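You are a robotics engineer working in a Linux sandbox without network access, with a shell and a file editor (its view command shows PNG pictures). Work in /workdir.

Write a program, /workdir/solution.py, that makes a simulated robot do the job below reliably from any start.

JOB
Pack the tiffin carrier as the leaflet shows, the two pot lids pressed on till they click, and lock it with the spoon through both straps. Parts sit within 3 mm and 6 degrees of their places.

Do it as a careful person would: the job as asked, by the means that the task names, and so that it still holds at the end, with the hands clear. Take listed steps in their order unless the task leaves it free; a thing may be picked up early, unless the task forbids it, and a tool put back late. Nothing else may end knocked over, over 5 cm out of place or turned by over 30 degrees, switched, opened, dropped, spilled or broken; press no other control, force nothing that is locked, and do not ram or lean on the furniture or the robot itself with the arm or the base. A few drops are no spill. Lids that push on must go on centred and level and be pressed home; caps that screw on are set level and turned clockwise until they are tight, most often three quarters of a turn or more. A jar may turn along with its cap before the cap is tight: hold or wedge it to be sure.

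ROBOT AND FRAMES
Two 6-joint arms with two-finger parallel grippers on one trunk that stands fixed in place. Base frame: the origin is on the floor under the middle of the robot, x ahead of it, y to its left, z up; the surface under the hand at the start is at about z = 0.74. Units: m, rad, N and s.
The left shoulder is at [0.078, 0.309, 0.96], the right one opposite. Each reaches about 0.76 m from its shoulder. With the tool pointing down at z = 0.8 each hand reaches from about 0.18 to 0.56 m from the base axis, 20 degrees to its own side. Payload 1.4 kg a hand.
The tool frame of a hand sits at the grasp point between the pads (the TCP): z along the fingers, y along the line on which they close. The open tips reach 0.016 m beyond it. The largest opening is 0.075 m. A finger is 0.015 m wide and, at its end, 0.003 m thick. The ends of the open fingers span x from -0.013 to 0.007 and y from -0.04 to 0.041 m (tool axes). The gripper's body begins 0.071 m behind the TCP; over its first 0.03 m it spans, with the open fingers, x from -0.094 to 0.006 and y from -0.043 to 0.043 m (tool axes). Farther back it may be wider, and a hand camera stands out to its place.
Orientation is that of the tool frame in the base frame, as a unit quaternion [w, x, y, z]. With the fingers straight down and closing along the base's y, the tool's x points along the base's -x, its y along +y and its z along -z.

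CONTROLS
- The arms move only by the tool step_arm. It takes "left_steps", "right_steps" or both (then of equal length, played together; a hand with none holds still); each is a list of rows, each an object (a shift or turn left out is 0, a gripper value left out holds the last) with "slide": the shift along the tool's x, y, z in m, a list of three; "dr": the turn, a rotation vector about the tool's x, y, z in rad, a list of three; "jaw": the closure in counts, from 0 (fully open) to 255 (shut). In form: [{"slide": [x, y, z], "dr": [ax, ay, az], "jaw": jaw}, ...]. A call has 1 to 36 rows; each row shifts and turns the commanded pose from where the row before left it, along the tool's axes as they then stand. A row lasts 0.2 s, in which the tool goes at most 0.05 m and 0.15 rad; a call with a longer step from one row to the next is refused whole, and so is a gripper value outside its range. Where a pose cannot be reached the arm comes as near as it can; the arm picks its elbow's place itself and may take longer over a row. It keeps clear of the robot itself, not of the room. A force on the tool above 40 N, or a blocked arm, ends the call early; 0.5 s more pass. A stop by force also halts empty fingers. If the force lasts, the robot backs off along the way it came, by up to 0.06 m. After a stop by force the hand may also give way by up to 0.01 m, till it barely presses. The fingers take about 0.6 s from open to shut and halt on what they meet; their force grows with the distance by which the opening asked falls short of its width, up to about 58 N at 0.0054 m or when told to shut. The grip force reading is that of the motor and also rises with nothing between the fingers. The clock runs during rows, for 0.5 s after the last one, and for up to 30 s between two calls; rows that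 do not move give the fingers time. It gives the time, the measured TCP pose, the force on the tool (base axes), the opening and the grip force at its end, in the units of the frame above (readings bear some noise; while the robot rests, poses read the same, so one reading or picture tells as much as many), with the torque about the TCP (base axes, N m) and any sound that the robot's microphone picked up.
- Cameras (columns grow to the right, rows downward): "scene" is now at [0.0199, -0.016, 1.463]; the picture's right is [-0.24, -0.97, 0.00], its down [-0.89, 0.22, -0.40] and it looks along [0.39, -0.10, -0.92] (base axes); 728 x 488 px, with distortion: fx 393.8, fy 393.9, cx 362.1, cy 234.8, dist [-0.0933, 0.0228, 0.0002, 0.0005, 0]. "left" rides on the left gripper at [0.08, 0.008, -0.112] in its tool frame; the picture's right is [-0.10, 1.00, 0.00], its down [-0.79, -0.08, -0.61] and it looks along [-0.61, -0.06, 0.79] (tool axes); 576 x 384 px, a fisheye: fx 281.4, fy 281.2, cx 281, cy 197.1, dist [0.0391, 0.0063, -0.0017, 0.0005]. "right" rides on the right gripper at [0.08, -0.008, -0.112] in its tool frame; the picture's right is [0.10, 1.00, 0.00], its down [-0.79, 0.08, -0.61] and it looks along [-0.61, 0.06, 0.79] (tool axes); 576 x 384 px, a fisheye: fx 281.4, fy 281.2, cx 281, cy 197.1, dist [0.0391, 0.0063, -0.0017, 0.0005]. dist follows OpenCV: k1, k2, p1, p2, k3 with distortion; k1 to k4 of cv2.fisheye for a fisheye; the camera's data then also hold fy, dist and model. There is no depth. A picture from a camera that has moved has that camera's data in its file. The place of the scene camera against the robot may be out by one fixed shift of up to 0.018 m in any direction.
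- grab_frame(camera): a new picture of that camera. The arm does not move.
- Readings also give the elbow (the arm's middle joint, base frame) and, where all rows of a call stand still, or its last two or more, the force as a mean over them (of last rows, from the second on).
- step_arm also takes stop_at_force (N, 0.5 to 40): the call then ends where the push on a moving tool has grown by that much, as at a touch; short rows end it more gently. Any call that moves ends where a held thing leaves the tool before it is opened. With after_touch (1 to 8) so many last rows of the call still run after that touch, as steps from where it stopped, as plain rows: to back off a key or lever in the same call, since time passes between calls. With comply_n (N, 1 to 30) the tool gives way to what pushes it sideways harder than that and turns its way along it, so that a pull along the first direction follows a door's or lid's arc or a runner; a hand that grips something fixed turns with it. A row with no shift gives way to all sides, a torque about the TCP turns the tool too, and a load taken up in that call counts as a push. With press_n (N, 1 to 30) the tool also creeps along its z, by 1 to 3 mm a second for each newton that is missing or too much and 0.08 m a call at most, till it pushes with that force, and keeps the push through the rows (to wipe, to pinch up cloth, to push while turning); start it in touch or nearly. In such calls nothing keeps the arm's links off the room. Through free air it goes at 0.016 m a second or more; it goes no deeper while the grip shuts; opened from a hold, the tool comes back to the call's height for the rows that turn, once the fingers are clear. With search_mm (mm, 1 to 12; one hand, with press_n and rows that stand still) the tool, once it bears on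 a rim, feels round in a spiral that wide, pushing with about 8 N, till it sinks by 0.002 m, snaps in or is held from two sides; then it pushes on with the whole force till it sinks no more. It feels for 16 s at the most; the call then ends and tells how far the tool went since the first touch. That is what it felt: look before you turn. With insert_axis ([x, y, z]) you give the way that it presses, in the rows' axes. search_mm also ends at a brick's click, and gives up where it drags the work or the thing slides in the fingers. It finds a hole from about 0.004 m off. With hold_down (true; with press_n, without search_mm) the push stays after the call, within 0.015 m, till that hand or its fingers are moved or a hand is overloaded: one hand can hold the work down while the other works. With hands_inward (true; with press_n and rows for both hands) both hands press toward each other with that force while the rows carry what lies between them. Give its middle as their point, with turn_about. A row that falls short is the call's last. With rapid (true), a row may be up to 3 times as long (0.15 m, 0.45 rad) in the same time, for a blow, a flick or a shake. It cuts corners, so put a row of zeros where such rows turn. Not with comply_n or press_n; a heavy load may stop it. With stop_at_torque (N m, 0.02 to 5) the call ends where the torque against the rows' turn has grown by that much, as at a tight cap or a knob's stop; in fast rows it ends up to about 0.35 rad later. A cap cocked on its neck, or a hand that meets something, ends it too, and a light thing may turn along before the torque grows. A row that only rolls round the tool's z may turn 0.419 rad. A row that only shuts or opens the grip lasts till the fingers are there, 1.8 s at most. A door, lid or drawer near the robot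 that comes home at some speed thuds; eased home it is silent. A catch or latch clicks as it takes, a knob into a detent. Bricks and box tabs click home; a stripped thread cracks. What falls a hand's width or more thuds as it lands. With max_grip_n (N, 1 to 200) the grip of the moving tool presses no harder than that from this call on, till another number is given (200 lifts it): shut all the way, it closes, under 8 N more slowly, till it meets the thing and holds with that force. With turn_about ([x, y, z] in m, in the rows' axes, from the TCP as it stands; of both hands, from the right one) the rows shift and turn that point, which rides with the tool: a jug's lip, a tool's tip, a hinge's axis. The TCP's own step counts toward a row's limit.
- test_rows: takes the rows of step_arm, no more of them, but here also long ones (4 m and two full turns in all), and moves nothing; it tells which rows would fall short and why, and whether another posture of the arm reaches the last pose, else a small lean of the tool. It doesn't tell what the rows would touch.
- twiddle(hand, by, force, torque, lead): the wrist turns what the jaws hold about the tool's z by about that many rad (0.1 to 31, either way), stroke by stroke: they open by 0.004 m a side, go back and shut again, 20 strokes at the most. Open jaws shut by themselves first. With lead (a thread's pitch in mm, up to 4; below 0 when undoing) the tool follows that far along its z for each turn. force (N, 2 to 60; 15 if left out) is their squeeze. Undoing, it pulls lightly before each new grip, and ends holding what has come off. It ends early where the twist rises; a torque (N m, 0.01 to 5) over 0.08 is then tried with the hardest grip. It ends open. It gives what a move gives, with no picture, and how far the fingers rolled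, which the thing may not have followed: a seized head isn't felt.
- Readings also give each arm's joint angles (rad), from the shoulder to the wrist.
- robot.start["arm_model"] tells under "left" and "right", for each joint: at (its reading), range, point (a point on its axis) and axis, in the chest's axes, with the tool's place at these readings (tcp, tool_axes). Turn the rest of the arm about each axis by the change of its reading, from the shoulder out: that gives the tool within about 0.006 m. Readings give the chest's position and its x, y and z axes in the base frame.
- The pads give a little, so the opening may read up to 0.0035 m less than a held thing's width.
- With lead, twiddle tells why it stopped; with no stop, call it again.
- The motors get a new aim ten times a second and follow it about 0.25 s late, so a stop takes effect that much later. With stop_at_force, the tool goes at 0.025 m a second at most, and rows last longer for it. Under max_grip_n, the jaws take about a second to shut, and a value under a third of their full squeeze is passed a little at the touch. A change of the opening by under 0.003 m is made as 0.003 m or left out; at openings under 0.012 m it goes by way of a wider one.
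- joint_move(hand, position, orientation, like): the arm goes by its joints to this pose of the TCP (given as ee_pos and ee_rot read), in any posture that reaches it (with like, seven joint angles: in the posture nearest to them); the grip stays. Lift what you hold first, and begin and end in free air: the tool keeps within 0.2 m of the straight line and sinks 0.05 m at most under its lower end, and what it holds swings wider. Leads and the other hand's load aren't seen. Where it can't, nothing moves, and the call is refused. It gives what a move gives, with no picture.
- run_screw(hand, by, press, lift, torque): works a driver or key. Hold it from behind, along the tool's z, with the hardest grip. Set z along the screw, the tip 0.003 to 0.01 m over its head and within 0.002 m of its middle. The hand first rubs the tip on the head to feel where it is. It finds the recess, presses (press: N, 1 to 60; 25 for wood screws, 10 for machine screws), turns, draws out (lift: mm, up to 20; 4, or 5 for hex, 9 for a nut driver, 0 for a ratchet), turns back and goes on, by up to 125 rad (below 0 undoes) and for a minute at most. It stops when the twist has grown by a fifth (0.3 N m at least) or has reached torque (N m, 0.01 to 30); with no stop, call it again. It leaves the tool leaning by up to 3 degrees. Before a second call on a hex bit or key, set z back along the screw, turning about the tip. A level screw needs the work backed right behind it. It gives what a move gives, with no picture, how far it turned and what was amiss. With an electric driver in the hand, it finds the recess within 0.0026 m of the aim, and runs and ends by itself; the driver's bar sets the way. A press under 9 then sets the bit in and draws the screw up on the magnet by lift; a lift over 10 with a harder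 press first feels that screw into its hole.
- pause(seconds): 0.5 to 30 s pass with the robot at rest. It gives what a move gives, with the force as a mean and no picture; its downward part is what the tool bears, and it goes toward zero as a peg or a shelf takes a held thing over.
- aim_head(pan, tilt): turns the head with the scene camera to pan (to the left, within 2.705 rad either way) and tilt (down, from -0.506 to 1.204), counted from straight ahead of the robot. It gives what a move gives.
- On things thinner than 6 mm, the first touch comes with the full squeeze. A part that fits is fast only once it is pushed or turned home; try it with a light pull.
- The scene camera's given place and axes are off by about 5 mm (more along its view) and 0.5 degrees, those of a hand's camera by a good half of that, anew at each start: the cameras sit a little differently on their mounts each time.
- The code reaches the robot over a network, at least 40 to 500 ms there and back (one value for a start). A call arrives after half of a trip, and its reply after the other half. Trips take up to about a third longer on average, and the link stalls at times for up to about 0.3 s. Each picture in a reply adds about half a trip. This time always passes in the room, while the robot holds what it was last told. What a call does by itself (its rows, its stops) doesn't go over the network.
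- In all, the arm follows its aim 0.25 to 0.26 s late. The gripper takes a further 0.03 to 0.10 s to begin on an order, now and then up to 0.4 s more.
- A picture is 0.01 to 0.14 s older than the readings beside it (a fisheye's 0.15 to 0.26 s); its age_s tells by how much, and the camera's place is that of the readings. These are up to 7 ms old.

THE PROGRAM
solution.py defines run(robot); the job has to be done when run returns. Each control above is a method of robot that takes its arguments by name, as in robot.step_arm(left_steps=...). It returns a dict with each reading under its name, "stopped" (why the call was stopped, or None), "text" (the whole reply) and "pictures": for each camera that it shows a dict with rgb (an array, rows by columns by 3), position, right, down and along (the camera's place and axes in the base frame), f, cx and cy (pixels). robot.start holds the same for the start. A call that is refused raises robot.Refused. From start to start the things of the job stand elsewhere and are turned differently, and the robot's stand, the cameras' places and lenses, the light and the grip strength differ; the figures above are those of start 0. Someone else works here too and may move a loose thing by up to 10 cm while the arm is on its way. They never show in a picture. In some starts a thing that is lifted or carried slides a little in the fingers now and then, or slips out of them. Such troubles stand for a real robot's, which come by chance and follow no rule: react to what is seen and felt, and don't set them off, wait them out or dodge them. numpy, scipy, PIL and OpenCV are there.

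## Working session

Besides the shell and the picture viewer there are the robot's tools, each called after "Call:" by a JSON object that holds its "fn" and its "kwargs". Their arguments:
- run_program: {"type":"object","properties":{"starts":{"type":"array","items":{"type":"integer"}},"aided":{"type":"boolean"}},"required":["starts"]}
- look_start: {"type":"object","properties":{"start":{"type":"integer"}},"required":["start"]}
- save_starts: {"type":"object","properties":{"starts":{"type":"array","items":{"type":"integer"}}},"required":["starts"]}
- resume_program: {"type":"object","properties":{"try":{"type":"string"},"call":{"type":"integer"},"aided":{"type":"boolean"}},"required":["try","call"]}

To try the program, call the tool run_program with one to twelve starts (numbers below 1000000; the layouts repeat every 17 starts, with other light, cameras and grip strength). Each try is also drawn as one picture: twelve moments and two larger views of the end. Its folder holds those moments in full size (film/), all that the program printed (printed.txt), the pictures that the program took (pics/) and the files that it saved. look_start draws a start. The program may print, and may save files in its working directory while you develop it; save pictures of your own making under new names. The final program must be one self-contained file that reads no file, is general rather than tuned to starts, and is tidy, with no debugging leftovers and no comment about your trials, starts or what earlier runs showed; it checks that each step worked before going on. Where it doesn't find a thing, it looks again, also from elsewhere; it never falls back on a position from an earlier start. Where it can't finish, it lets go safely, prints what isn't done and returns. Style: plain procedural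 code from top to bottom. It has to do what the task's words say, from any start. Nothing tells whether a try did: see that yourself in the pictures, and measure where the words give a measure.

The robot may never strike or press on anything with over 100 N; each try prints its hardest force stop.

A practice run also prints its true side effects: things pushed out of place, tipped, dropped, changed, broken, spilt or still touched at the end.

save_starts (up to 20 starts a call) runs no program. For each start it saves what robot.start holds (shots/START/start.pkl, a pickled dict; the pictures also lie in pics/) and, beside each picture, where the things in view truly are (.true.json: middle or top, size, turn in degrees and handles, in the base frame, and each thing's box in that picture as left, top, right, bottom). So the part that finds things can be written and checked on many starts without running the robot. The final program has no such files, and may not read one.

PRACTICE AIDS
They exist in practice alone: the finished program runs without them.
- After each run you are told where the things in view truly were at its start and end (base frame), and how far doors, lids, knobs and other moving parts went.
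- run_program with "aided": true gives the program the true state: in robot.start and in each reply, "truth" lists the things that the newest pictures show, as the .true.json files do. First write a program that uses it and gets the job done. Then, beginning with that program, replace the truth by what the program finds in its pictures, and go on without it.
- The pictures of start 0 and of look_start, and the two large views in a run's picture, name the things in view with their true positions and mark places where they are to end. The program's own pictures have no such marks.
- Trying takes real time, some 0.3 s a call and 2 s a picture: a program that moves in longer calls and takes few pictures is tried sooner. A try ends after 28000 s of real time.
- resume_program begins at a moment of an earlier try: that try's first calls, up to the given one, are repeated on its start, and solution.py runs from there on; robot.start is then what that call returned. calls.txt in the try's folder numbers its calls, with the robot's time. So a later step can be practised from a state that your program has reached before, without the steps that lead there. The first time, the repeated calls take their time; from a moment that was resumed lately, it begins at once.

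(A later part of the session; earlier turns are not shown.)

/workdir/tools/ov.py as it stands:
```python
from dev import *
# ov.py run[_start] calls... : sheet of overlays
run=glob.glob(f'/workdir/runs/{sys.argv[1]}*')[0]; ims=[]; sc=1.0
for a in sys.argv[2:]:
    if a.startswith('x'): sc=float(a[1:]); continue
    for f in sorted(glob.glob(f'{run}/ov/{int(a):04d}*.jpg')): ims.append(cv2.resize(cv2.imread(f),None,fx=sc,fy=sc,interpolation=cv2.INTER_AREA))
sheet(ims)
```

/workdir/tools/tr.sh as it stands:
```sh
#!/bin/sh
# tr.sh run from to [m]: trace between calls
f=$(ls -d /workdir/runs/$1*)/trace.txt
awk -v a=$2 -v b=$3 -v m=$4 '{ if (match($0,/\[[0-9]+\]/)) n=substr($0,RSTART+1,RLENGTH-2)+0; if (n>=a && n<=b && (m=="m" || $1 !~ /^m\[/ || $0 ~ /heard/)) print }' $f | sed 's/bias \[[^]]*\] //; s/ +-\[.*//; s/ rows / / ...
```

```bash
cd /workdir; ls runs/023_start61 | head -30; cat runs/023_start61/printed.txt | tail -30; grep -n "=====" runs/023_start61/trace.txt; tools/tr.sh 023_start61 735 800 m
```

```text
calls.txt
ck_136.pkl
ck_144.pkl
ck_169.pkl
ck_176.pkl
ck_195.pkl
ck_203.pkl
ck_231.pkl
ck_239.pkl
ck_267.pkl
ck_27.pkl
ck_274.pkl
ck_304.pkl
ck_312.pkl
ck_332.pkl
ck_339.pkl
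ck_354.pkl
ck_361.pkl
ck_391.pkl
ck_398.pkl
ck_413.pkl
ck_420.pkl
ck_44.pkl
ck_441.pkl
ck_448.pkl
ck_467.pkl
ck_474.pkl
ck_498.pkl
ck_505.pkl
ck_51.pkl
Mishap with the spoon: the right hand was stopped: stopped in row 3 (right hand): the held thing left the tool; the commanded pose is now the measured
Mishap with the spoon: no hand can take the spoon to its place.
Mishap with the spoon: no hand can take the spoon to its place.
Mishap with the spoon: no hand can take the spoon to its place.
Mishap with the spoon: no hand can take the spoon to its place.
Mishap with the spoon: no hand can take the spoon to its place.
Mishap with the spoon: no hand can take the spoon to its place.
Mishap with the spoon: no hand can take the spoon to its place.
===== spoon right 2.0 lean 16 [74.  -0.6 10.6] frame [320.7 -69. ]
core.Trouble: no hand can take the spoon to its place

27:===== handle left 0.1 lean 0 [ 0.  0. 48.] table [350. 220.]
58:===== frame left 0.1 lean 16 [ 60.5   2.5 193.7] table [327.5 -59.1]
88:===== rice tier left 0.3 lean 16 [13.9 53.5 50.7] table [420.  70.]
118:===== rice tier right 0.2 lean 16 [24.7 49.4 50.7] frame [327.8 -58.7]
182:===== inner lid 1 right 0.6 lean 8 [ 1.3  0.  20.9] rice tier [329.  -58.2]
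226:===== curry tier left 0.2 lean 16 [-13.9  53.5  50.7] table [430.  70.]
260:===== curry tier right 0.2 lean 16 [-13.9  53.5  50.7] rice tier [329.  -58.3]
313:===== inner lid 2 right 0.5 lean 16 [-2.5  0.  20.7] curry tier [329.7 -57.9]
360:===== chapati tier right 0.2 lean 16 [24.7 49.4 50.7] curry tier [329.9 -57.7]
415:===== inner lid 3 right 0.4 lean 16 [-2.5  0.  20.7] chapati tier [329.5 -58.4]
454:===== empty tier left 0.2 lean 0 [11.5 54.  51. ] table [240. 150.]
484:===== empty tier right 0.2 lean 16 [24.7 49.4 50.7] chapati tier [329.6 -58.2]
538:===== red pot left 0.3 lean 0 [ 0.  0. 31.] table [290.  90.]
568:===== red pot right 0.9 lean 8 [ 1.3  0.  30.9] empty tier [349.9 -73.7]
604:===== green pot left 0.8 lean 24 [-3.7  0.  30.2] table [250.  70.]
636:===== green pot right 1.0 lean 0 [ 0.  0. 31.] empty tier [309.8 -43.5]
676:===== red lid right 1.7 lean 16 [ 2.5  0.  18.7] red pot [350.2 -72. ]
722:===== green lid right 2.7 lean 24 [ 3.7  0.  18.2] table [380.  50.]
751:===== green lid right 1.0 lean 0 [ 0.  0. 19.] green pot [310.2 -43.2]
800:===== top lid right 0.1 lean 16 [-2.5  0.  27.2] empty tier [329.3 -57.9]
847:===== handle right 1.4 lean 27 [-3.7  1.7 47. ] frame [328.5 -57.9]
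1059:===== spoon right 2.0 lean 16 [74.  -0.6 10.6] frame [320.7 -69. ]
   m[735] t=1418 r 3 miss [-1 0 -2 -9 0 -0] w 14.8 F [-0.1 -0.7 0.3]
   m[736] t=1420 r 3 miss [-1 0 -4 -8 -1 -3] w 14.8 F [-1.3 -1.4 1.1]
   p[737] right topd:0.97/1 hane:0.49/0
   m[738] t=1421 r 3 miss [-2 -0 -3 -9 -1 -1] w 14.8 F [-1.9 -2.6 -0.3]
   m[739] t=1423 r 3 miss [1 -1 0 -11 2 3] w 14.8 F [-0.7 -0.6 -0.2]
   m[740] t=1424 r 3 miss [0 5 -11 -1 -0 -1] w 14.8 F [-0.7 -0.5 2.1]
   m[741] t=1425 r 3 miss [-0 -1 -3 -9 0 1] w 14.8 F [0.6 0.9 0.8]
   p[742] right topd:0.97/0 hane:0.52/0
   m[743] t=1427 r 3 miss [-0 -1 -0 -11 0 -0] w 14.8 F [-0.6 0.4 0.1]
   m[744] t=1429 r 3 miss [2 -2 -1 7 -3 0] w 14.8 F [1.6 0.4 0.9]
   m[745] t=1430 r 3 miss [0 7 -0 -2 0 -0] w 14.8 F [-0.4 0.1 -0.4]
   m[746] t=1431 r 3 miss [-0 5 0 5 -2 0] w 14.8 F [2.1 1.5 -1.5]
   p[747] right topd:1.00/1 hane:0.46/0
   m[748] t=1433 r 3 miss [-1 -0 -1 -5 -3 2] w 14.8 F [0.2 0.3 -0.1]
   m[749] t=1434 r 3 miss [-0 0 1 5 -2 0] w 14.8 F [0.6 0.9 -1.2]
   m[750] t=1436 r 3 miss [-0 0 -1 -3 0 2] w 14.8 F [0.0 -0.3 -1.1]
   m[751] t=1437 r 3 miss [0 1 -2 7 -1 -2] w 14.8 F [0.3 0.0 -1.5]
   p[752] right topd:1.00/0 hane:0.52/0
  aligned[752] handle @frame 0,231: [2.4 -0.9 0.2 0.3 -0.5 0.1]
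   m[753] t=1439 r 4 miss [-1 0 -5 -2 1 -3] w 14.8 F [0.2 1.1 0.2]
   p[754] right topd:1.00/0 hane:0.48/1
  step[754] handle @frame 1,220: [-0.9 0.8 1.8 0.8 -0.7 0.6]
  aligned[754] handle @frame 0,220: [0.4 0.8 1.8 0.8 -0.7 0.6]
 == checkpoint handle_hover at call 754
   m[755] t=1441 r 5 miss [2 -3 -11 5 2 -4] w 14.8 F [1.7 1.2 2.8]
   p[756] right topd:0.98/0 hane:0.53/1 frae:0.74/0
  step[756] handle @frame 1,207: [-1.3 0.4 2.6 0.5 -0.3 -0.3]
   m[757] t=1443 r 3 miss [1 -11 -3 -1 1 -1] w 14.8 F [-2.1 -1.6 0.6]
   p[758] right topd:1.00/0 hane:0.42/0 frae:0.74/0
  step[758] handle @frame 1,207: [-1.2 0.2 2.6 0.2 -0.5 -0.6]
  BLOCKED[758] handle @frame 1,207: [-1.2 0.2 2.6 0.2 -0.5 -0.6]
   m[759] t=1446 r 7 miss [0 4 -9 6 -0 -2] w 14.8 F [0.0 0.3 -1.2]
   p[760] right topd:0.98/0 hane:0.42/0
  aligned[760] handle @frame 0,220: [0.4 0.0 1.0 0.1 -0.2 -0.5]
 == checkpoint handle_hover at call 760
   m[761] t=1448 r 5 miss [-0 -7 -7 1 0 4] w 14.8 F [-0.2 1.0 4.1]
   p[762] right topd:0.98/0 hane:0.41/0 frae:0.71/1
  step[762] handle @frame 1,207: [-1.3 -0.4 2.6 0.5 -0.2 -0.0]
   m[763] t=1450 r 3 miss [-0 -8 -8 5 0 7] w 14.8 F [-2.5 -3.0 1.5]
   p[764] right topd:1.00/0 hane!:0.39/0 frae!:0.66/0
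  step[764] handle @frame 1,207: [-1.3 -0.5 2.7 0.5 -0.5 -0.0]
  BLOCKED[764] handle @frame 1,207: [-1.3 -0.5 2.7 0.5 -0.5 -0.0]
   m[765] t=1452 r 7 miss [-1 1 -2 -2 -1 2] w 14.8 F [-1.5 1.0 -2.1]
   p[766] right topd:0.99/1 hane:0.45/0
  aligned[766] handle @frame 0,220: [0.7 0.6 0.0 0.5 -0.5 -0.2]
 == checkpoint handle_hover at call 766
   m[767] t=1454 r 5 miss [2 3 -19 12 7 -0] w 14.8 F [1.8 1.4 2.4]
   p[768] right topd:1.00/1 hane:0.43/0 frae:0.72/0
  step[768] handle @frame 1,207: [-1.1 1.9 2.7 0.2 -0.7 -0.0]
   m[769] t=1456 r 3 miss [-0 -10 -3 -1 7 0] w 14.8 F [-2.3 -2.1 0.6]
   p[770] right topd:1.00/1 hane!:0.36/0 frae:0.76/0
  step[770] handle @frame 1,207: [-1.2 2.0 2.5 0.1 -0.8 0.0]
  BLOCKED[770] handle @frame 1,207: [-1.2 2.0 2.5 0.1 -0.8 0.0]
   m[771] t=1459 r 7 miss [-2 2 0 -3 2 1] w 14.8 F [0.9 -0.9 -1.9]
   p[772] right topd:0.98/0 hane:0.45/0
   m[773] t=1460 r 3 miss [-2 4 -2 -2 -0 0] w 14.8 F [-0.3 0.3 -1.3]
   p[774] right topd:1.00/0 hane:0.50/0
  aligned[774] handle @frame 0,220: [1.6 0.2 -0.4 0.2 -0.3 -0.4]
 == checkpoint handle_hover at call 774
   m[775] t=1463 r 5 miss [-1 -3 -9 -3 -0 -2] w 14.8 F [1.7 1.1 3.3]
   p[776] right topd:0.98/0 hane:0.57/4 frae:0.64/0
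  step[776] handle @frame 3,207: [-4.2 0.4 2.4 0.2 1.0 -0.2]
   m[777] t=1464 r 3 miss [-0 -7 -8 -5 0 -2] w 14.8 F [-1.3 -2.2 0.3]
   p[778] right topd:0.98/1 hane:0.62/0 frae:0.81/0
  step[778] handle @frame 3,207: [-4.3 0.4 2.4 0.2 0.8 -0.2]
  BLOCKED[778] handle @frame 3,207: [-4.3 0.4 2.4 0.2 0.8 -0.2]
   m[779] t=1467 r 6 miss [-1 4 -6 -1 -1 1] w 14.8 F [0.8 0.2 -2.2]
   p[780] right topd:0.98/0 hane:0.51/0
  aligned[780] handle @frame 0,220: [1.9 0.3 0.0 0.2 0.4 -0.4]
 == checkpoint handle_hover at call 780
   m[781] t=1469 r 4 miss [1 -11 0 -1 2 -2] w 14.8 F [-2.3 -1.2 1.2]
   p[782] right topd:1.00/0 hane:0.59/1 frae:0.68/0
  step[782] handle @frame 0,207: [-1.3 0.3 2.6 -0.1 -0.6 -0.1]
   m[783] t=1471 r 3 miss [0 -12 -2 -2 2 -1] w 14.8 F [-1.5 -1.1 1.6]
   p[784] right topd:0.98/0 hane:0.65/0 frae:0.60/0
  step[784] handle @frame 0,207: [-1.5 0.3 2.5 0.1 -0.8 -0.0]
  BLOCKED[784] handle @frame 0,207: [-1.5 0.3 2.5 0.1 -0.8 -0.0]
   m[785] t=1473 r 7 miss [-1 -0 2 -2 -0 0] w 14.8 F [-0.1 -1.1 -3.2]
   p[786] right topd:0.97/0 hane:0.61/0
   m[787] t=1475 r 4 miss [1 1 1 -5 -6 -4] w 14.8 F [0.8 2.6 0.6]
   p[788] right topd:0.98/0 hane:0.62/0
  aligned[788] handle @frame 0,220: [-0.4 1.0 -0.5 -0.1 -0.1 0.3]
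 == checkpoint handle_hover at call 788
   m[789] t=1478 r 5 miss [1 -2 -9 4 -2 5] w 14.8 F [0.7 1.1 3.4]
   p[790] right topd:1.00/0 hane:0.59/0 frae:0.71/0
  step[790] handle @frame 1,207: [-1.8 -1.3 1.6 -0.1 -0.0 -0.2]
   m[791] t=1480 r 3 miss [1 -2 -9 4 -2 5] w 30.0 F [0.0 0.6 1.0]
   m[792] t=1482 r 8 miss [-2 4 -3 4 -2 -1] w 30.0 F [-1.7 -0.6 -1.0]
   p[793] right topd:1.00/0 hane:0.41/5 frae!:0.70/1
  left[793] handle @frame 0,207: [0.9 0.0 -0.3 -1.2 -0.7 0.7]
   m[794] t=1485 r 10 miss [-3 5 -8 8 -0 -3] w 30.0 F [-2.1 -1.7 -1.8]
   p[795] right hane:0.53/4 topd:1.00/3
  left[795] handle @frame 0,207: [0.8 0.3 -0.4 -1.0 -0.8 0.6]
 == checkpoint errand at call 795
   p[796] scene topd:0.95/2 hane:0.78/2 frae:0.96/1
===== spoon right 2.0 lean 16 [74.  -0.6 10.6] frame [320.7 -69. ]
   m[797] t=1491 r 20 miss [6 6 0 8 3 10] w 41.1 F [-1.2 0.8 0.2]
   p[798] right 
   m[799] t=1494 r 8 miss [5 4 3 -2 4 8] w 41.1 F [0.2 0.6 1.7]
   p[800] right 
```

```bash
cd /workdir/tools; export OMP_NUM_THREADS=1; python ov.py 023_start61 x0.8 782 790 793 795; ./tr.sh 023_start61 796 950 | cut -c1-130 | head -150
```

```text
   p[796] scene topd:0.95/2 hane:0.78/2 frae:0.96/1
===== spoon right 2.0 lean 16 [74.  -0.6 10.6] frame [320.7 -69. ]
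   p[798] right 
   p[800] right 
   p[802] right 
   p[805] right 
   p[807] right spon:1.00/2
   p[810] right spon:1.00/0 frae:0.64/3
  in hand [ 0.4 -0.2  3.1 -1.6  1.7 -0.1] 0.0259
   p[814] left topd:0.88/0 hane:0.51/1 frae!:0.37/1 spon:0.64/4
   p[815] scene hane:0.77/0 topd:0.98/1 spon:0.98/0 frae:0.95/0
   p[816] right spon:1.00/2 frae:0.62/5
   p[818] left hane:0.53/0 topd:0.84/0 frae!:0.30/0 spon:0.60/1
   p[819] scene hane:0.79/0 topd:0.97/1 spon:1.00/1 frae:0.95/0
   p[820] right spon:0.98/0 frae!:0.45/5
  aligned[820] spoon @frame 176,211: [-0.6 -1.2 -1.1 -0.2 -0.0 0.1]
   p[822] left hane:0.46/1 topd:0.83/0 frae!:0.38/2 spon:0.80/1
   p[823] scene hane:0.78/3 topd:0.98/1 spon:0.95/0 frae:0.93/0
   p[824] right spon:1.00/0 frae:0.75/2
  step[824] spoon @frame 157,208: [5.1 0.3 -3.4 -0.5 0.3 -0.4]
   p[826] left hane:0.44/0 topd:0.82/0 frae!:0.39/2 spon:0.65/1
   p[827] scene hane:0.76/2 topd:0.98/1 spon:0.98/0 frae:0.93/0
   p[828] right spon:0.98/0 frae!:0.53/0
  step[828] spoon @frame 157,208: [4.9 0.5 -3.8 0.7 0.1 -0.4]
  BLOCKED[828] spoon @frame 157,208: [4.9 0.5 -3.8 0.7 0.1 -0.4]
   p[830] left hane:0.51/2 topd:0.83/1 frae!:0.23/0 spon:0.69/0
   p[831] scene hane:0.79/2 topd:0.98/1 spon:1.00/1 frae:0.95/0
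   p[832] right spon:1.00/0 frae!:0.52/0
  aligned[832] spoon @frame 176,211: [-1.4 0.2 0.3 0.8 0.2 0.4]
   p[834] left hane:0.56/1 topd:0.85/1 frae!:0.24/0 spon:0.65/2
   p[835] scene hane:0.75/1 topd:0.97/2 spon:0.98/0 frae:0.94/0
   p[836] right spon:1.00/1 frae:0.65/1
  step[836] spoon @frame 157,210: [4.8 -0.2 -2.4 0.1 1.2 -0.4]
   p[838] left hane:0.48/1 topd:0.88/0 frae!:0.23/0 spon:0.70/1
   p[839] scene hane:0.72/1 topd:0.96/2 spon:0.98/0 frae:0.94/0
   p[840] right spon:1.00/1 frae!:0.24/0
  step[840] spoon @frame 157,210: [4.5 -0.4 -3.3 -0.7 -0.9 0.1]
  BLOCKED[840] spoon @frame 157,210: [4.5 -0.4 -3.3 -0.7 -0.9 0.1]
   p[842] left hane:0.51/1 topd:0.82/0 frae!:0.26/0 spon:0.69/0
   p[843] scene hane:0.76/1 topd:0.93/2 spon:1.00/1 frae:0.91/0
   p[844] right spon:1.00/0 frae!:0.55/5
  aligned[844] spoon @frame 176,211: [-1.3 -0.1 0.4 -1.0 -1.0 0.3]
   p[846] left hane:0.51/0 topd:0.81/0 frae!:0.27/0 spon:0.67/2
   p[847] scene hane:0.79/1 topd:0.95/2 spon:0.98/0 frae:0.91/0
   p[848] right spon:1.00/1 frae!:0.17/0
  step[848] spoon @frame 157,207: [4.4 -0.2 -0.6 -0.6 -0.9 0.0]
   p[850] left hane:0.51/1 topd:0.91/0 frae!:0.39/2 spon:0.58/5
   p[851] scene hane:0.81/1 topd:0.91/1 spon:0.97/0 frae:0.93/0
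   p[852] right spon:1.00/2 frae!:0.34/0
  step[852] spoon @frame 157,207: [4.3 -0.3 -2.0 -0.5 -0.6 -0.2]
  BLOCKED[852] spoon @frame 157,207: [4.3 -0.3 -2.0 -0.5 -0.6 -0.2]
   p[854] left hane:0.59/1 topd:0.85/0 frae!:0.28/0 spon:0.60/0
   p[855] scene hane:0.80/0 topd:0.93/2 spon:1.00/1 frae:0.91/0
   p[856] right spon:1.00/0 frae:0.66/2
   p[858] left hane:0.62/0 topd:0.90/0 frae!:0.22/0 spon:0.58/0
   p[859] scene hane:0.81/1 topd:0.95/2 spon:1.00/0 frae:0.92/0
   p[860] right spon:1.00/0 frae!:0.65/0
  aligned[860] spoon @frame 176,211: [-1.2 1.0 0.9 -0.0 -0.1 -0.5]
   p[862] left hane:0.59/1 topd:0.83/1 frae!:0.34/1 spon:0.72/2
   p[863] scene hane:0.71/1 topd:0.90/2 spon:0.97/2 frae:0.92/0
   p[864] right spon:0.98/1 frae!:0.58/3
  step[864] spoon @frame 157,208: [6.0 1.2 -3.7 -0.3 -0.8 -0.7]
   p[866] left hane:0.61/1 topd:0.82/1 frae!:0.32/1 spon:0.77/5
   p[867] scene hane:0.75/1 topd:0.92/1 spon:0.97/1 frae:0.93/0
   p[868] right spon:1.00/3 frae!:0.55/1
  step[868] spoon @frame 157,208: [5.6 0.8 -2.8 0.1 0.0 -0.5]
  BLOCKED[868] spoon @frame 157,208: [5.6 0.8 -2.8 0.1 0.0 -0.5]
   p[870] left hane:0.64/1 topd:0.82/2 frae!:0.36/1 spon:0.58/1
   p[871] scene hane:0.84/1 topd:0.91/2 spon:1.00/1 frae:0.93/0
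   p[872] right spon:1.00/1 frae!:0.22/0
  aligned[872] spoon @frame 176,211: [-1.3 0.0 -0.8 -0.0 -0.1 -0.0]
   p[874] left hane:0.60/1 topd:0.81/1 frae!:0.32/1 spon:0.68/7
   p[875] scene hane:0.83/1 topd:0.90/1 spon:0.97/0 frae:0.93/0
   p[876] right spon:1.00/3 frae!:0.31/1
  step[876] spoon @frame 157,208: [4.6 1.3 -2.9 -0.3 1.2 -0.6]
   p[878] left hane:0.64/0 topd:0.88/1 frae!:0.29/0 spon:0.69/1
   p[879] scene hane:0.84/1 topd:0.92/1 spon:0.97/13 frae:0.95/0
   p[880] right spon:0.94/0 frae!:0.16/0
  step[880] spoon @frame 157,208: [5.4 3.3 -5.9 0.4 -2.3 -1.1]
  BLOCKED[880] spoon @frame 157,208: [5.4 3.3 -5.9 0.4 -2.3 -1.1]
   p[882] left hane:0.63/0 topd:0.85/1 frae!:0.28/0 spon:0.59/1
   p[883] scene hane:0.86/0 topd:0.90/1 spon:1.00/4 frae:0.95/0
   p[884] right spon:1.00/0 frae!:0.54/0
   p[886] left hane:0.60/0 topd:0.88/1 frae!:0.24/0 spon:0.62/0
   p[887] scene hane:0.83/0 topd:0.91/1 spon:1.00/0 frae:0.92/0
   p[888] right spon:1.00/1 frae!:0.20/0
  aligned[888] spoon @frame 176,211: [0.1 -0.3 3.3 -0.2 -0.5 0.0]
   p[890] left hane:0.62/0 topd:0.80/1 frae!:0.32/0 spon:0.64/2
   p[891] scene hane:0.84/0 topd:0.90/1 spon:0.99/0 frae:0.92/0
   p[892] right spon:1.00/1 frae!:0.18/1
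  step[892] spoon @frame 157,211: [1.8 -0.1 -1.8 -0.5 0.9 -0.3]
   p[895] left hane:0.56/0 topd:0.77/1 frae!:0.38/1 spon:0.61/1
   p[896] scene hane:0.88/0 topd:0.90/1 spon:0.98/0 frae:0.92/0
   p[897] right spon:1.00/0 frae!:0.25/0
   p[902] left hane:0.59/0 topd:0.86/1 frae!:0.32/0 spon:0.64/0
   p[903] scene hane:0.84/0 topd:0.91/1 spon:0.95/1 frae:0.94/0
   p[904] right spon:1.00/0 frae!:0.40/0
   p[907] left hane:0.57/1 topd:0.84/1 frae!:0.34/1 spon:0.55/0
   p[908] scene hane:0.80/0 topd:0.90/1 spon:0.97/0 frae:0.95/0
   p[909] right spon:1.00/0 frae!:0.44/0
  aligned[909] spoon @frame 157,208: [-1.1 0.4 1.3 -0.3 0.8 0.2]
 == checkpoint spoon_hover at call 909
   p[911] left hane:0.55/0 topd:0.83/0 frae!:0.32/0 spon:0.62/0
   p[912] scene hane:0.82/0 topd:0.90/1 spon:0.91/0 frae:0.95/0
   p[913] right spon:1.00/0 frae!:0.71/1
  step[913] spoon @frame 147,211: [-0.6 0.2 0.3 -0.4 0.1 -0.3]
  aligned[913] spoon @frame 147,208: [-0.6 0.2 2.9 -0.4 0.1 -0.3]
   p[915] left hane:0.56/0 topd:0.87/1 frae!:0.20/0 spon:0.63/1
   p[916] scene hane:0.77/0 topd:0.90/1 spon:0.89/0 frae:0.97/0
   p[917] right spon:1.00/1 frae!:0.52/0
  step[917] spoon @frame 135,211: [0.8 -0.2 -1.8 -0.3 1.4 -0.1]
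  aligned[917] spoon @frame 135,208: [0.8 -0.2 0.8 -0.3 1.4 -0.1]
   p[919] left hane:0.57/0 topd:0.88/0 frae!:0.31/0 spon:0.63/0
   p[920] scene hane:0.84/0 topd:0.90/1 spon:0.88/1 frae:0.95/0
   p[921] right spon:1.00/0 frae!:0.40/0
  step[921] spoon @frame 122,211: [-0.3 -0.4 0.0 -0.4 0.3 0.1]
  aligned[921] spoon @frame 122,208: [-0.3 -0.4 2.6 -0.4 0.3 0.1]
   p[923] left hane:0.51/0 topd:0.81/0 frae!:0.34/0 spon:0.65/0
   p[924] scene hane:0.79/0 topd:0.91/1 spon:0.70/0 frae:0.92/0
   p[925] right spon:0.93/1 frae:0.92/5
  step[925] spoon @frame 104,211: [-0.3 -0.4 -0.4 -0.3 0.5 0.2]
  aligned[925] spoon @frame 104,208: [-0.3 -0.4 2.2 -0.3 0.5 0.2]
   p[927] left hane:0.58/1 topd:0.85/1 frae!:0.32/0 spon:0.69/0
   p[928] scene hane:0.79/0 topd:0.92/1 spon:0.87/0 frae:0.92/0
   p[929] right spon:0.98/1 frae:0.90/2
  step[929] spoon @frame 86,211: [0.2 0.3 -0.1 -0.7 -0.3 0.1]
  aligned[929] spoon @frame 86,208: [0.2 0.3 2.5 -0.7 -0.3 0.1]
   p[931] left hane:0.61/1 topd:0.90/1 frae!:0.36/0 spon:0.61/0
   p[932] scene hane:0.80/0 topd:0.93/0 spon:0.62/0 frae:0.95/0
   p[933] right spon:0.94/1 frae:0.89/2
  step[933] spoon @frame 66,211: [-0.8 0.5 -0.4 -0.5 0.3 0.3]
  aligned[933] spoon @frame 66,208: [-0.8 0.5 2.2 -0.5 0.3 0.3]
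   p[935] left hane:0.59/0 topd:0.88/1 frae!:0.22/0 spon:0.64/0
   p[936] scene hane:0.78/0 topd:0.92/0 spon:0.62/0 frae:0.92/0
   p[937] right spon:0.81/0 hane!:0.45/2 frae:0.91/1
  step[937] spoon @frame 52,211: [-2.0 0.7 -0.0 -0.7 -0.1 -0.2]
  aligned[937] spoon @frame 52,208: [-2.0 0.7 2.6 -0.7 -0.1 -0.2]
   p[939] left hane:0.56/1 topd:0.90/1 frae!:0.38/0 spon:0.64/0
   p[940] scene hane:0.83/0 topd:0.93/0 spon:0.53/0 frae:0.93/0
   p[941] right spon:0.83/0 hane!:0.45/1 frae:0.87/3
  step[941] spoon @frame 37,211: [-0.9 -0.2 0.6 -0.1 -0.3 -0.3]
  aligned[941] spoon @frame 37,208: [-0.9 -0.2 3.2 -0.1 -0.3 -0.3]
 == checkpoint spoon_hover at call 941
  step[942] spoon @frame 27,211: [11.5 5.2 0.7 1.9 -1.8 0.4]
  BLOCKED[942] spoon @frame 27,211: [11.5 5.2 0.7 1.9 -1.8 0.4]
Mishap with the spoon: the right hand was stopped: stopped in row 3 (right hand): the held thing left the tool; the commanded pose
```

View /workdir/view/a.png

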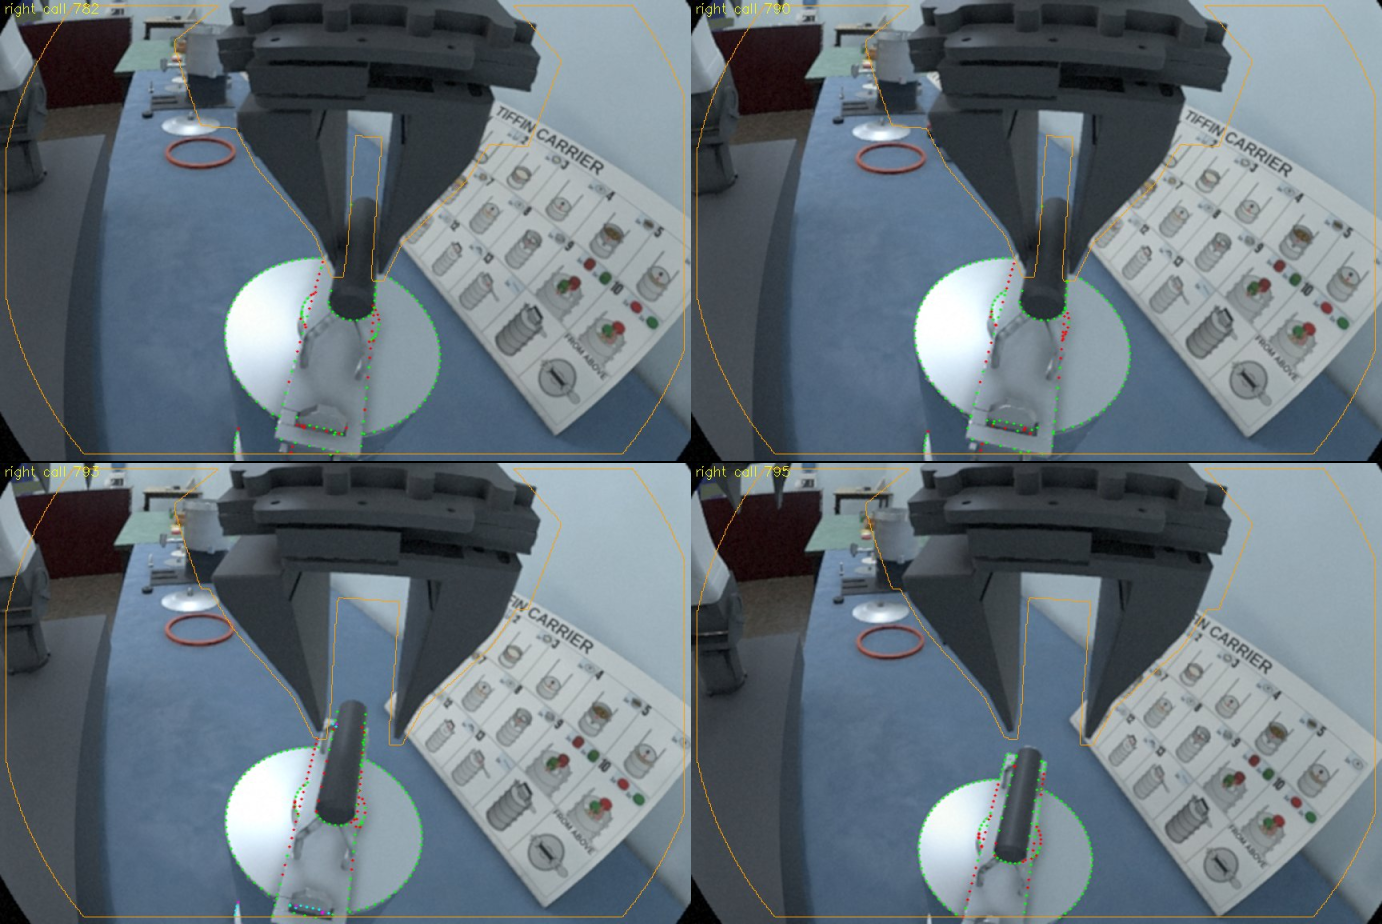

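```bash
cd /workdir/tools; export OMP_NUM_THREADS=1; ls ../runs/026_start61 ../runs/026_start61/film; ls ../runs/026_start61/ov | tr '\n' ' ' | cut -c1-600; cat z2.py; ./tr.sh 026_start61 941 975 m | cut -c1-140
```

```text
../runs/026_start61:
calls.txt
ck_1032.pkl
ck_1065.pkl
ck_1098.pkl
ck_1131.pkl
ck_1164.pkl
ck_1204.pkl
ck_1237.pkl
ck_1269.pkl
ck_1282.pkl
ck_1315.pkl
ck_952.pkl
film
film.png
log.pkl
ov
pics
printed.txt
solution.py
states.pkl
trace.txt

../runs/026_start61/film:
00_0s.png
01_467s.png
02_1651s.png
03_1798s.png
04_1848s.png
05_1891s.png
06_1931s.png
07_1954s.png
08_1975s.png
09_2010s.png
10_2027s.png
11_2060s.png
0943l.jpg 0944s.jpg 0945r.jpg 0953s.jpg 0955r.jpg 0957r.jpg 0959r.jpg 0961r.jpg 0963r.jpg 0966l.jpg 0967s.jpg 0968r.jpg 0973l.jpg 0974s.jpg 0975r.jpg 0980l.jpg 0981s.jpg 0982r.jpg 0987l.jpg 0988s.jpg 0989r.jpg 0994l.jpg 0995s.jpg 0996r.jpg 0998l.jpg 0999s.jpg 1000r.jpg 1002l.jpg 1003s.jpg 1004r.jpg 1009l.jpg 1010s.jpg 1011r.jpg 1016l.jpg 1017s.jpg 1018r.jpg 1023l.jpg 1024s.jpg 1025r.jpg 1030l.jpg 1031s.jpg 1032r.jpg 1035l.jpg 1036s.jpg 1037r.jpg 1042l.jpg 1043s.jpg 1044r.jpg 1049l.jpg 1050s.jpg 1051r.jpg 1056l.jpg 1057s.jpg 1058r.jpg 1063l.jpg 1064s.jpg 1065r.jpg 1068l.jpg 1069s.jpg 1070r.jpg 
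from dev import *
# z2.py run x0,y0,x1,y1 calls... : crops (in the upright picture), bare and with fits
run=sys.argv[1]; box=list(map(int,sys.argv[2].split(','))); calls=[int(a) for a in sys.argv[3:] if a[0] not in 'xbo']; sc=([float(a[1:]) for a in sys.argv[3:] if a[0]=='x']+[3])[0]; ims=[]
for n,cam,pic,before,res in states(run):
    if n in calls:
        restore(before); p=prepare(pic,cam); v=study(p)
        for vv in ([{}] if 'b' in sys.argv or 'o' in sys.argv else [])+([] if 'o' in sys.argv else [v]):
            q=dict(p); q.pop('clear'); im=draw(q,vv,sc)[int(box[1]*sc):int(box[3]*sc),int(box[0]*sc):int(box[2]*sc)]
            ims.append(label(im.copy(),n))
sheet(ims)
   m[942] t=1624 w1966 c3 l 3 miss [10 -1 5 5 7 6] w 74.7 F [-0.5 0.4 -0.9]
   p[943] left hane:0.42/2 topd:0.89/1 frae!:0.33/1 spon:0.66/0
   p[944] scene hane:0.74/0 topd:0.94/0 spon:0.61/0 frae:0.92/0
   p[945] right spon:0.69/1 hane:0.67/1 frae:0.91/2
Mishap the right hand was stopped: stopped in row 4 (right hand): the held thing left the tool; the commanded pose is now the measured one
   m[948] t=1629 w1983 c4 r 3 miss [-2 -16 -13 9 12 -13] w 15.9 F [-0.2 -0.7 -0.1]
   m[949] t=1633 w1988 c4 r 13 miss [-3 1 -5 7 1 -2] w 15.9 F [-1.4 -0.3 -0.5]
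   m[950] t=1637 w1992 c4 l 16 miss [6 -4 18 -5 2 1] w 74.7 F [-0.4 1.0 -3.5]
   m[951] t=1644 w1999 c4 l 34 miss [-27 -15 21 0 -17 -16] w 74.7 F [1.6 -1.0 0.2]
   m[952] t=1651 w2005 c4 r 30 miss [1 -4 5 -2 1 -3] w 75.1 F [1.2 -1.4 1.9]
 == checkpoint errand at call 952
   p[953] scene hane!:0.35/0 topd:0.64/1 frae:0.78/1 spon:0.53/2
===== spoon right 1.1 lean 16 [74.  -0.6 10.6] frame [320.9 -68.2]
   m[954] t=1659 w2012 c5 r 29 miss [-3 -2 -2 6 -9 -0] w 41.1 F [-0.3 -1.0 -1.2]
   p[955] right hane!:0.36/0 topd:0.73/1 frae:0.88/4 spon:0.46/3
   m[956] t=1662 w2016 c5 r 10 miss [-0 -6 3 -0 3 2] w 41.1 F [0.6 1.5 2.2]
   p[957] right hane:0.43/4 spon:0.46/17 topd!:0.38/2 frae:0.80/6
   m[958] t=1665 w2022 c5 r 10 miss [5 7 5 -3 5 5] w 41.1 F [-0.8 -0.1 0.2]
   p[959] right spon:0.48/6 hane!:0.25/1 topd:0.57/1 frae:0.82/4
   m[960] t=1667 w2025 c5 r 3 miss [3 2 -1 2 5 2] w 41.1 F [1.3 0.6 0.1]
   p[961] right spon:0.47/1 hane!:0.11/0 topd:0.65/1 frae:0.89/1
   m[962] t=1669 w2028 c5 r 3 miss [-0 -1 -1 2 5 -0] w 25.9 F [0.5 0.9 0.3]
   p[963] right hane:0.62/1 topd!:0.50/0 spon:0.44/1 frae:0.89/4
   m[964] t=1671 w2032 c5 r 3 miss [1 -0 -0 0 -0 -0] w 25.9 F [0.4 0.6 -0.7]
  in hand [-0.4 -0.  -0.6 -1.3 -0.3 -0.2] 0.0259
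   m[965] t=1679 w2050 c6 l 34 miss [11 -3 16 -21 17 10] w 74.7 F [0.5 -1.1 0.8]
   p[966] left hane!:0.34/1 topd:0.94/0 frae!:0.27/1 spon!:0.32/2
   p[967] scene hane:0.43/1 topd:0.94/2 frae:0.79/1 spon!:0.15/6
   p[968] right hane:0.61/6 topd!:0.50/0 frae:0.89/6 spon:0.43/0
   m[969] t=1683 w2062 c7 r 7 miss [-4 4 -2 -11 13 2] w 25.9 F [3.4 0.6 0.5]
   m[970] t=1684 w2065 c7 r 4 miss [-8 2 -4 -12 14 -2] w 25.9 F [3.2 -0.8 1.4]
   m[971] t=1686 w2069 c7 r 3 miss [-6 -4 2 -14 18 1] w 25.9 F [2.4 -1.9 -0.8]
   m[972] t=1687 w2072 c7 r 3 miss [-7 -0 0 -15 21 0] w 25.9 F [2.2 -0.6 -0.7]
   p[973] left hane!:0.25/3 topd:0.96/0 frae!:0.35/0 spon:0.47/4
   p[974] scene hane:0.50/1 topd:0.97/2 spon!:0.11/1 frae:0.87/2
   p[975] right spon:0.56/0 hane:0.50/0 topd!:0.22/0 frae!:0.14/2
```

```bash
cd /workdir/tools; export OMP_NUM_THREADS=1; python ov.py 026_start61 x0.8 943 944 945 953 955 966; cat ../runs/026_start61/calls.txt | sed -n '940,950p' | cut -c1-600
```

```text
940 1621.0 s grab_frame
941 1621.4 s grab_frame
942 1624.1 s step_arm
943 1624.3 s grab_frame
944 1624.8 s grab_frame
945 1625.2 s grab_frame
946 1626.9 s step_arm
947 1627.9 s joint_move
948 1629.4 s step_arm
949 1632.7 s step_arm
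950 1636.7 s step_arm
```

View /workdir/view/a.png

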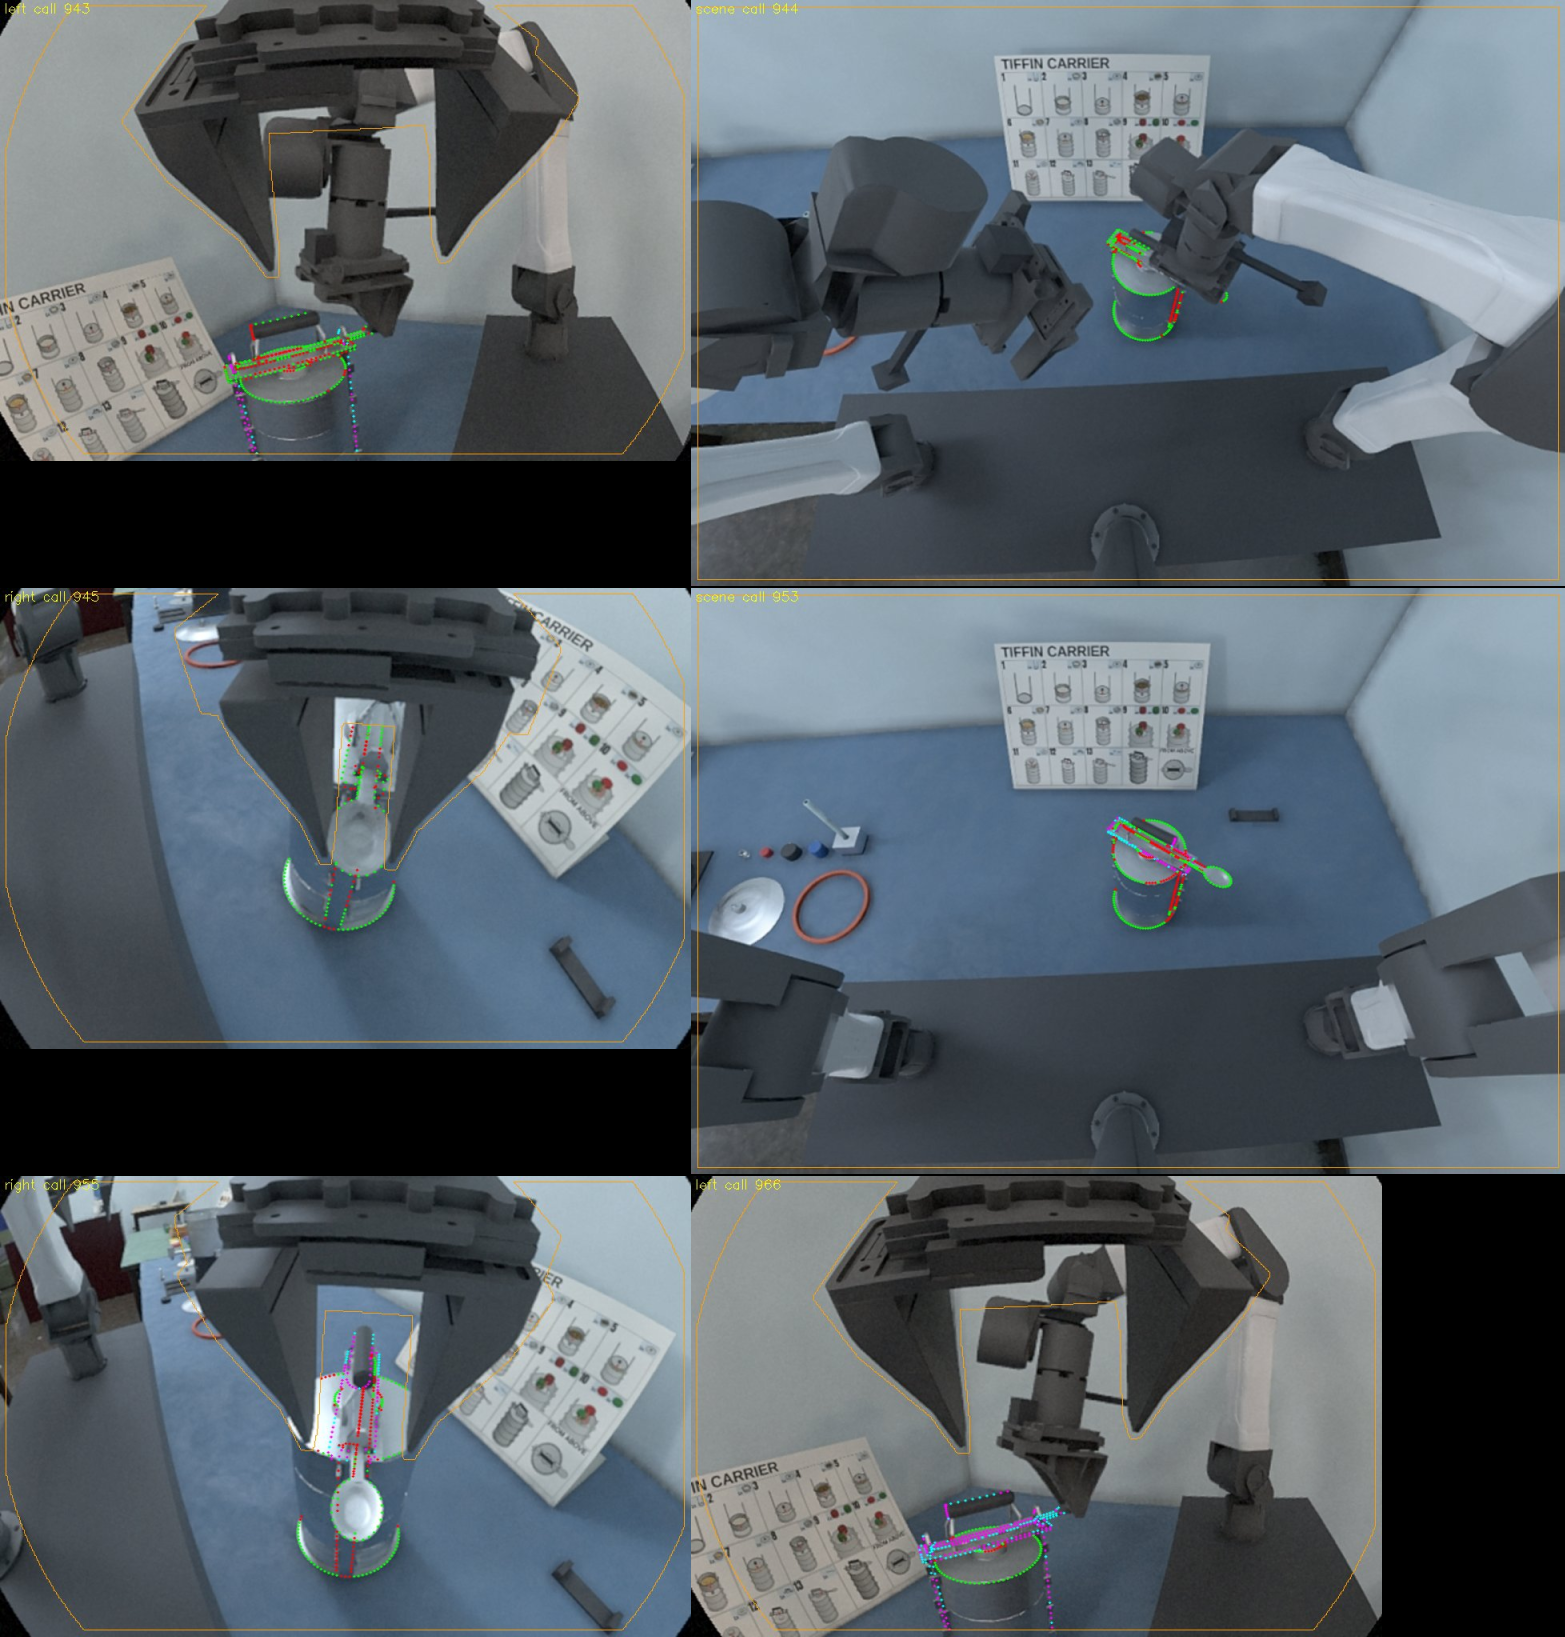

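```bash
cd /workdir/tools; export OMP_NUM_THREADS=1; python z2.py 026_start61 170,240,350,384 943 966 b x4.5
```

```text
Traceback (most recent call last):
  File "/workdir/tools/z2.py", line 10, in <module>
    sheet(ims)
    ~~~~~^^^^^
  File "/workdir/tools/dev.py", line 46, in sheet
    S=np.zeros((y+hh,max(p[0]+im.shape[1] for p,im in zip(pos,ims)),3),np.uint8)
                     ~~~^^^^^^^^^^^^^^^^^^^^^^^^^^^^^^^^^^^^^^^^^^^
ValueError: max() iterable argument is empty
```

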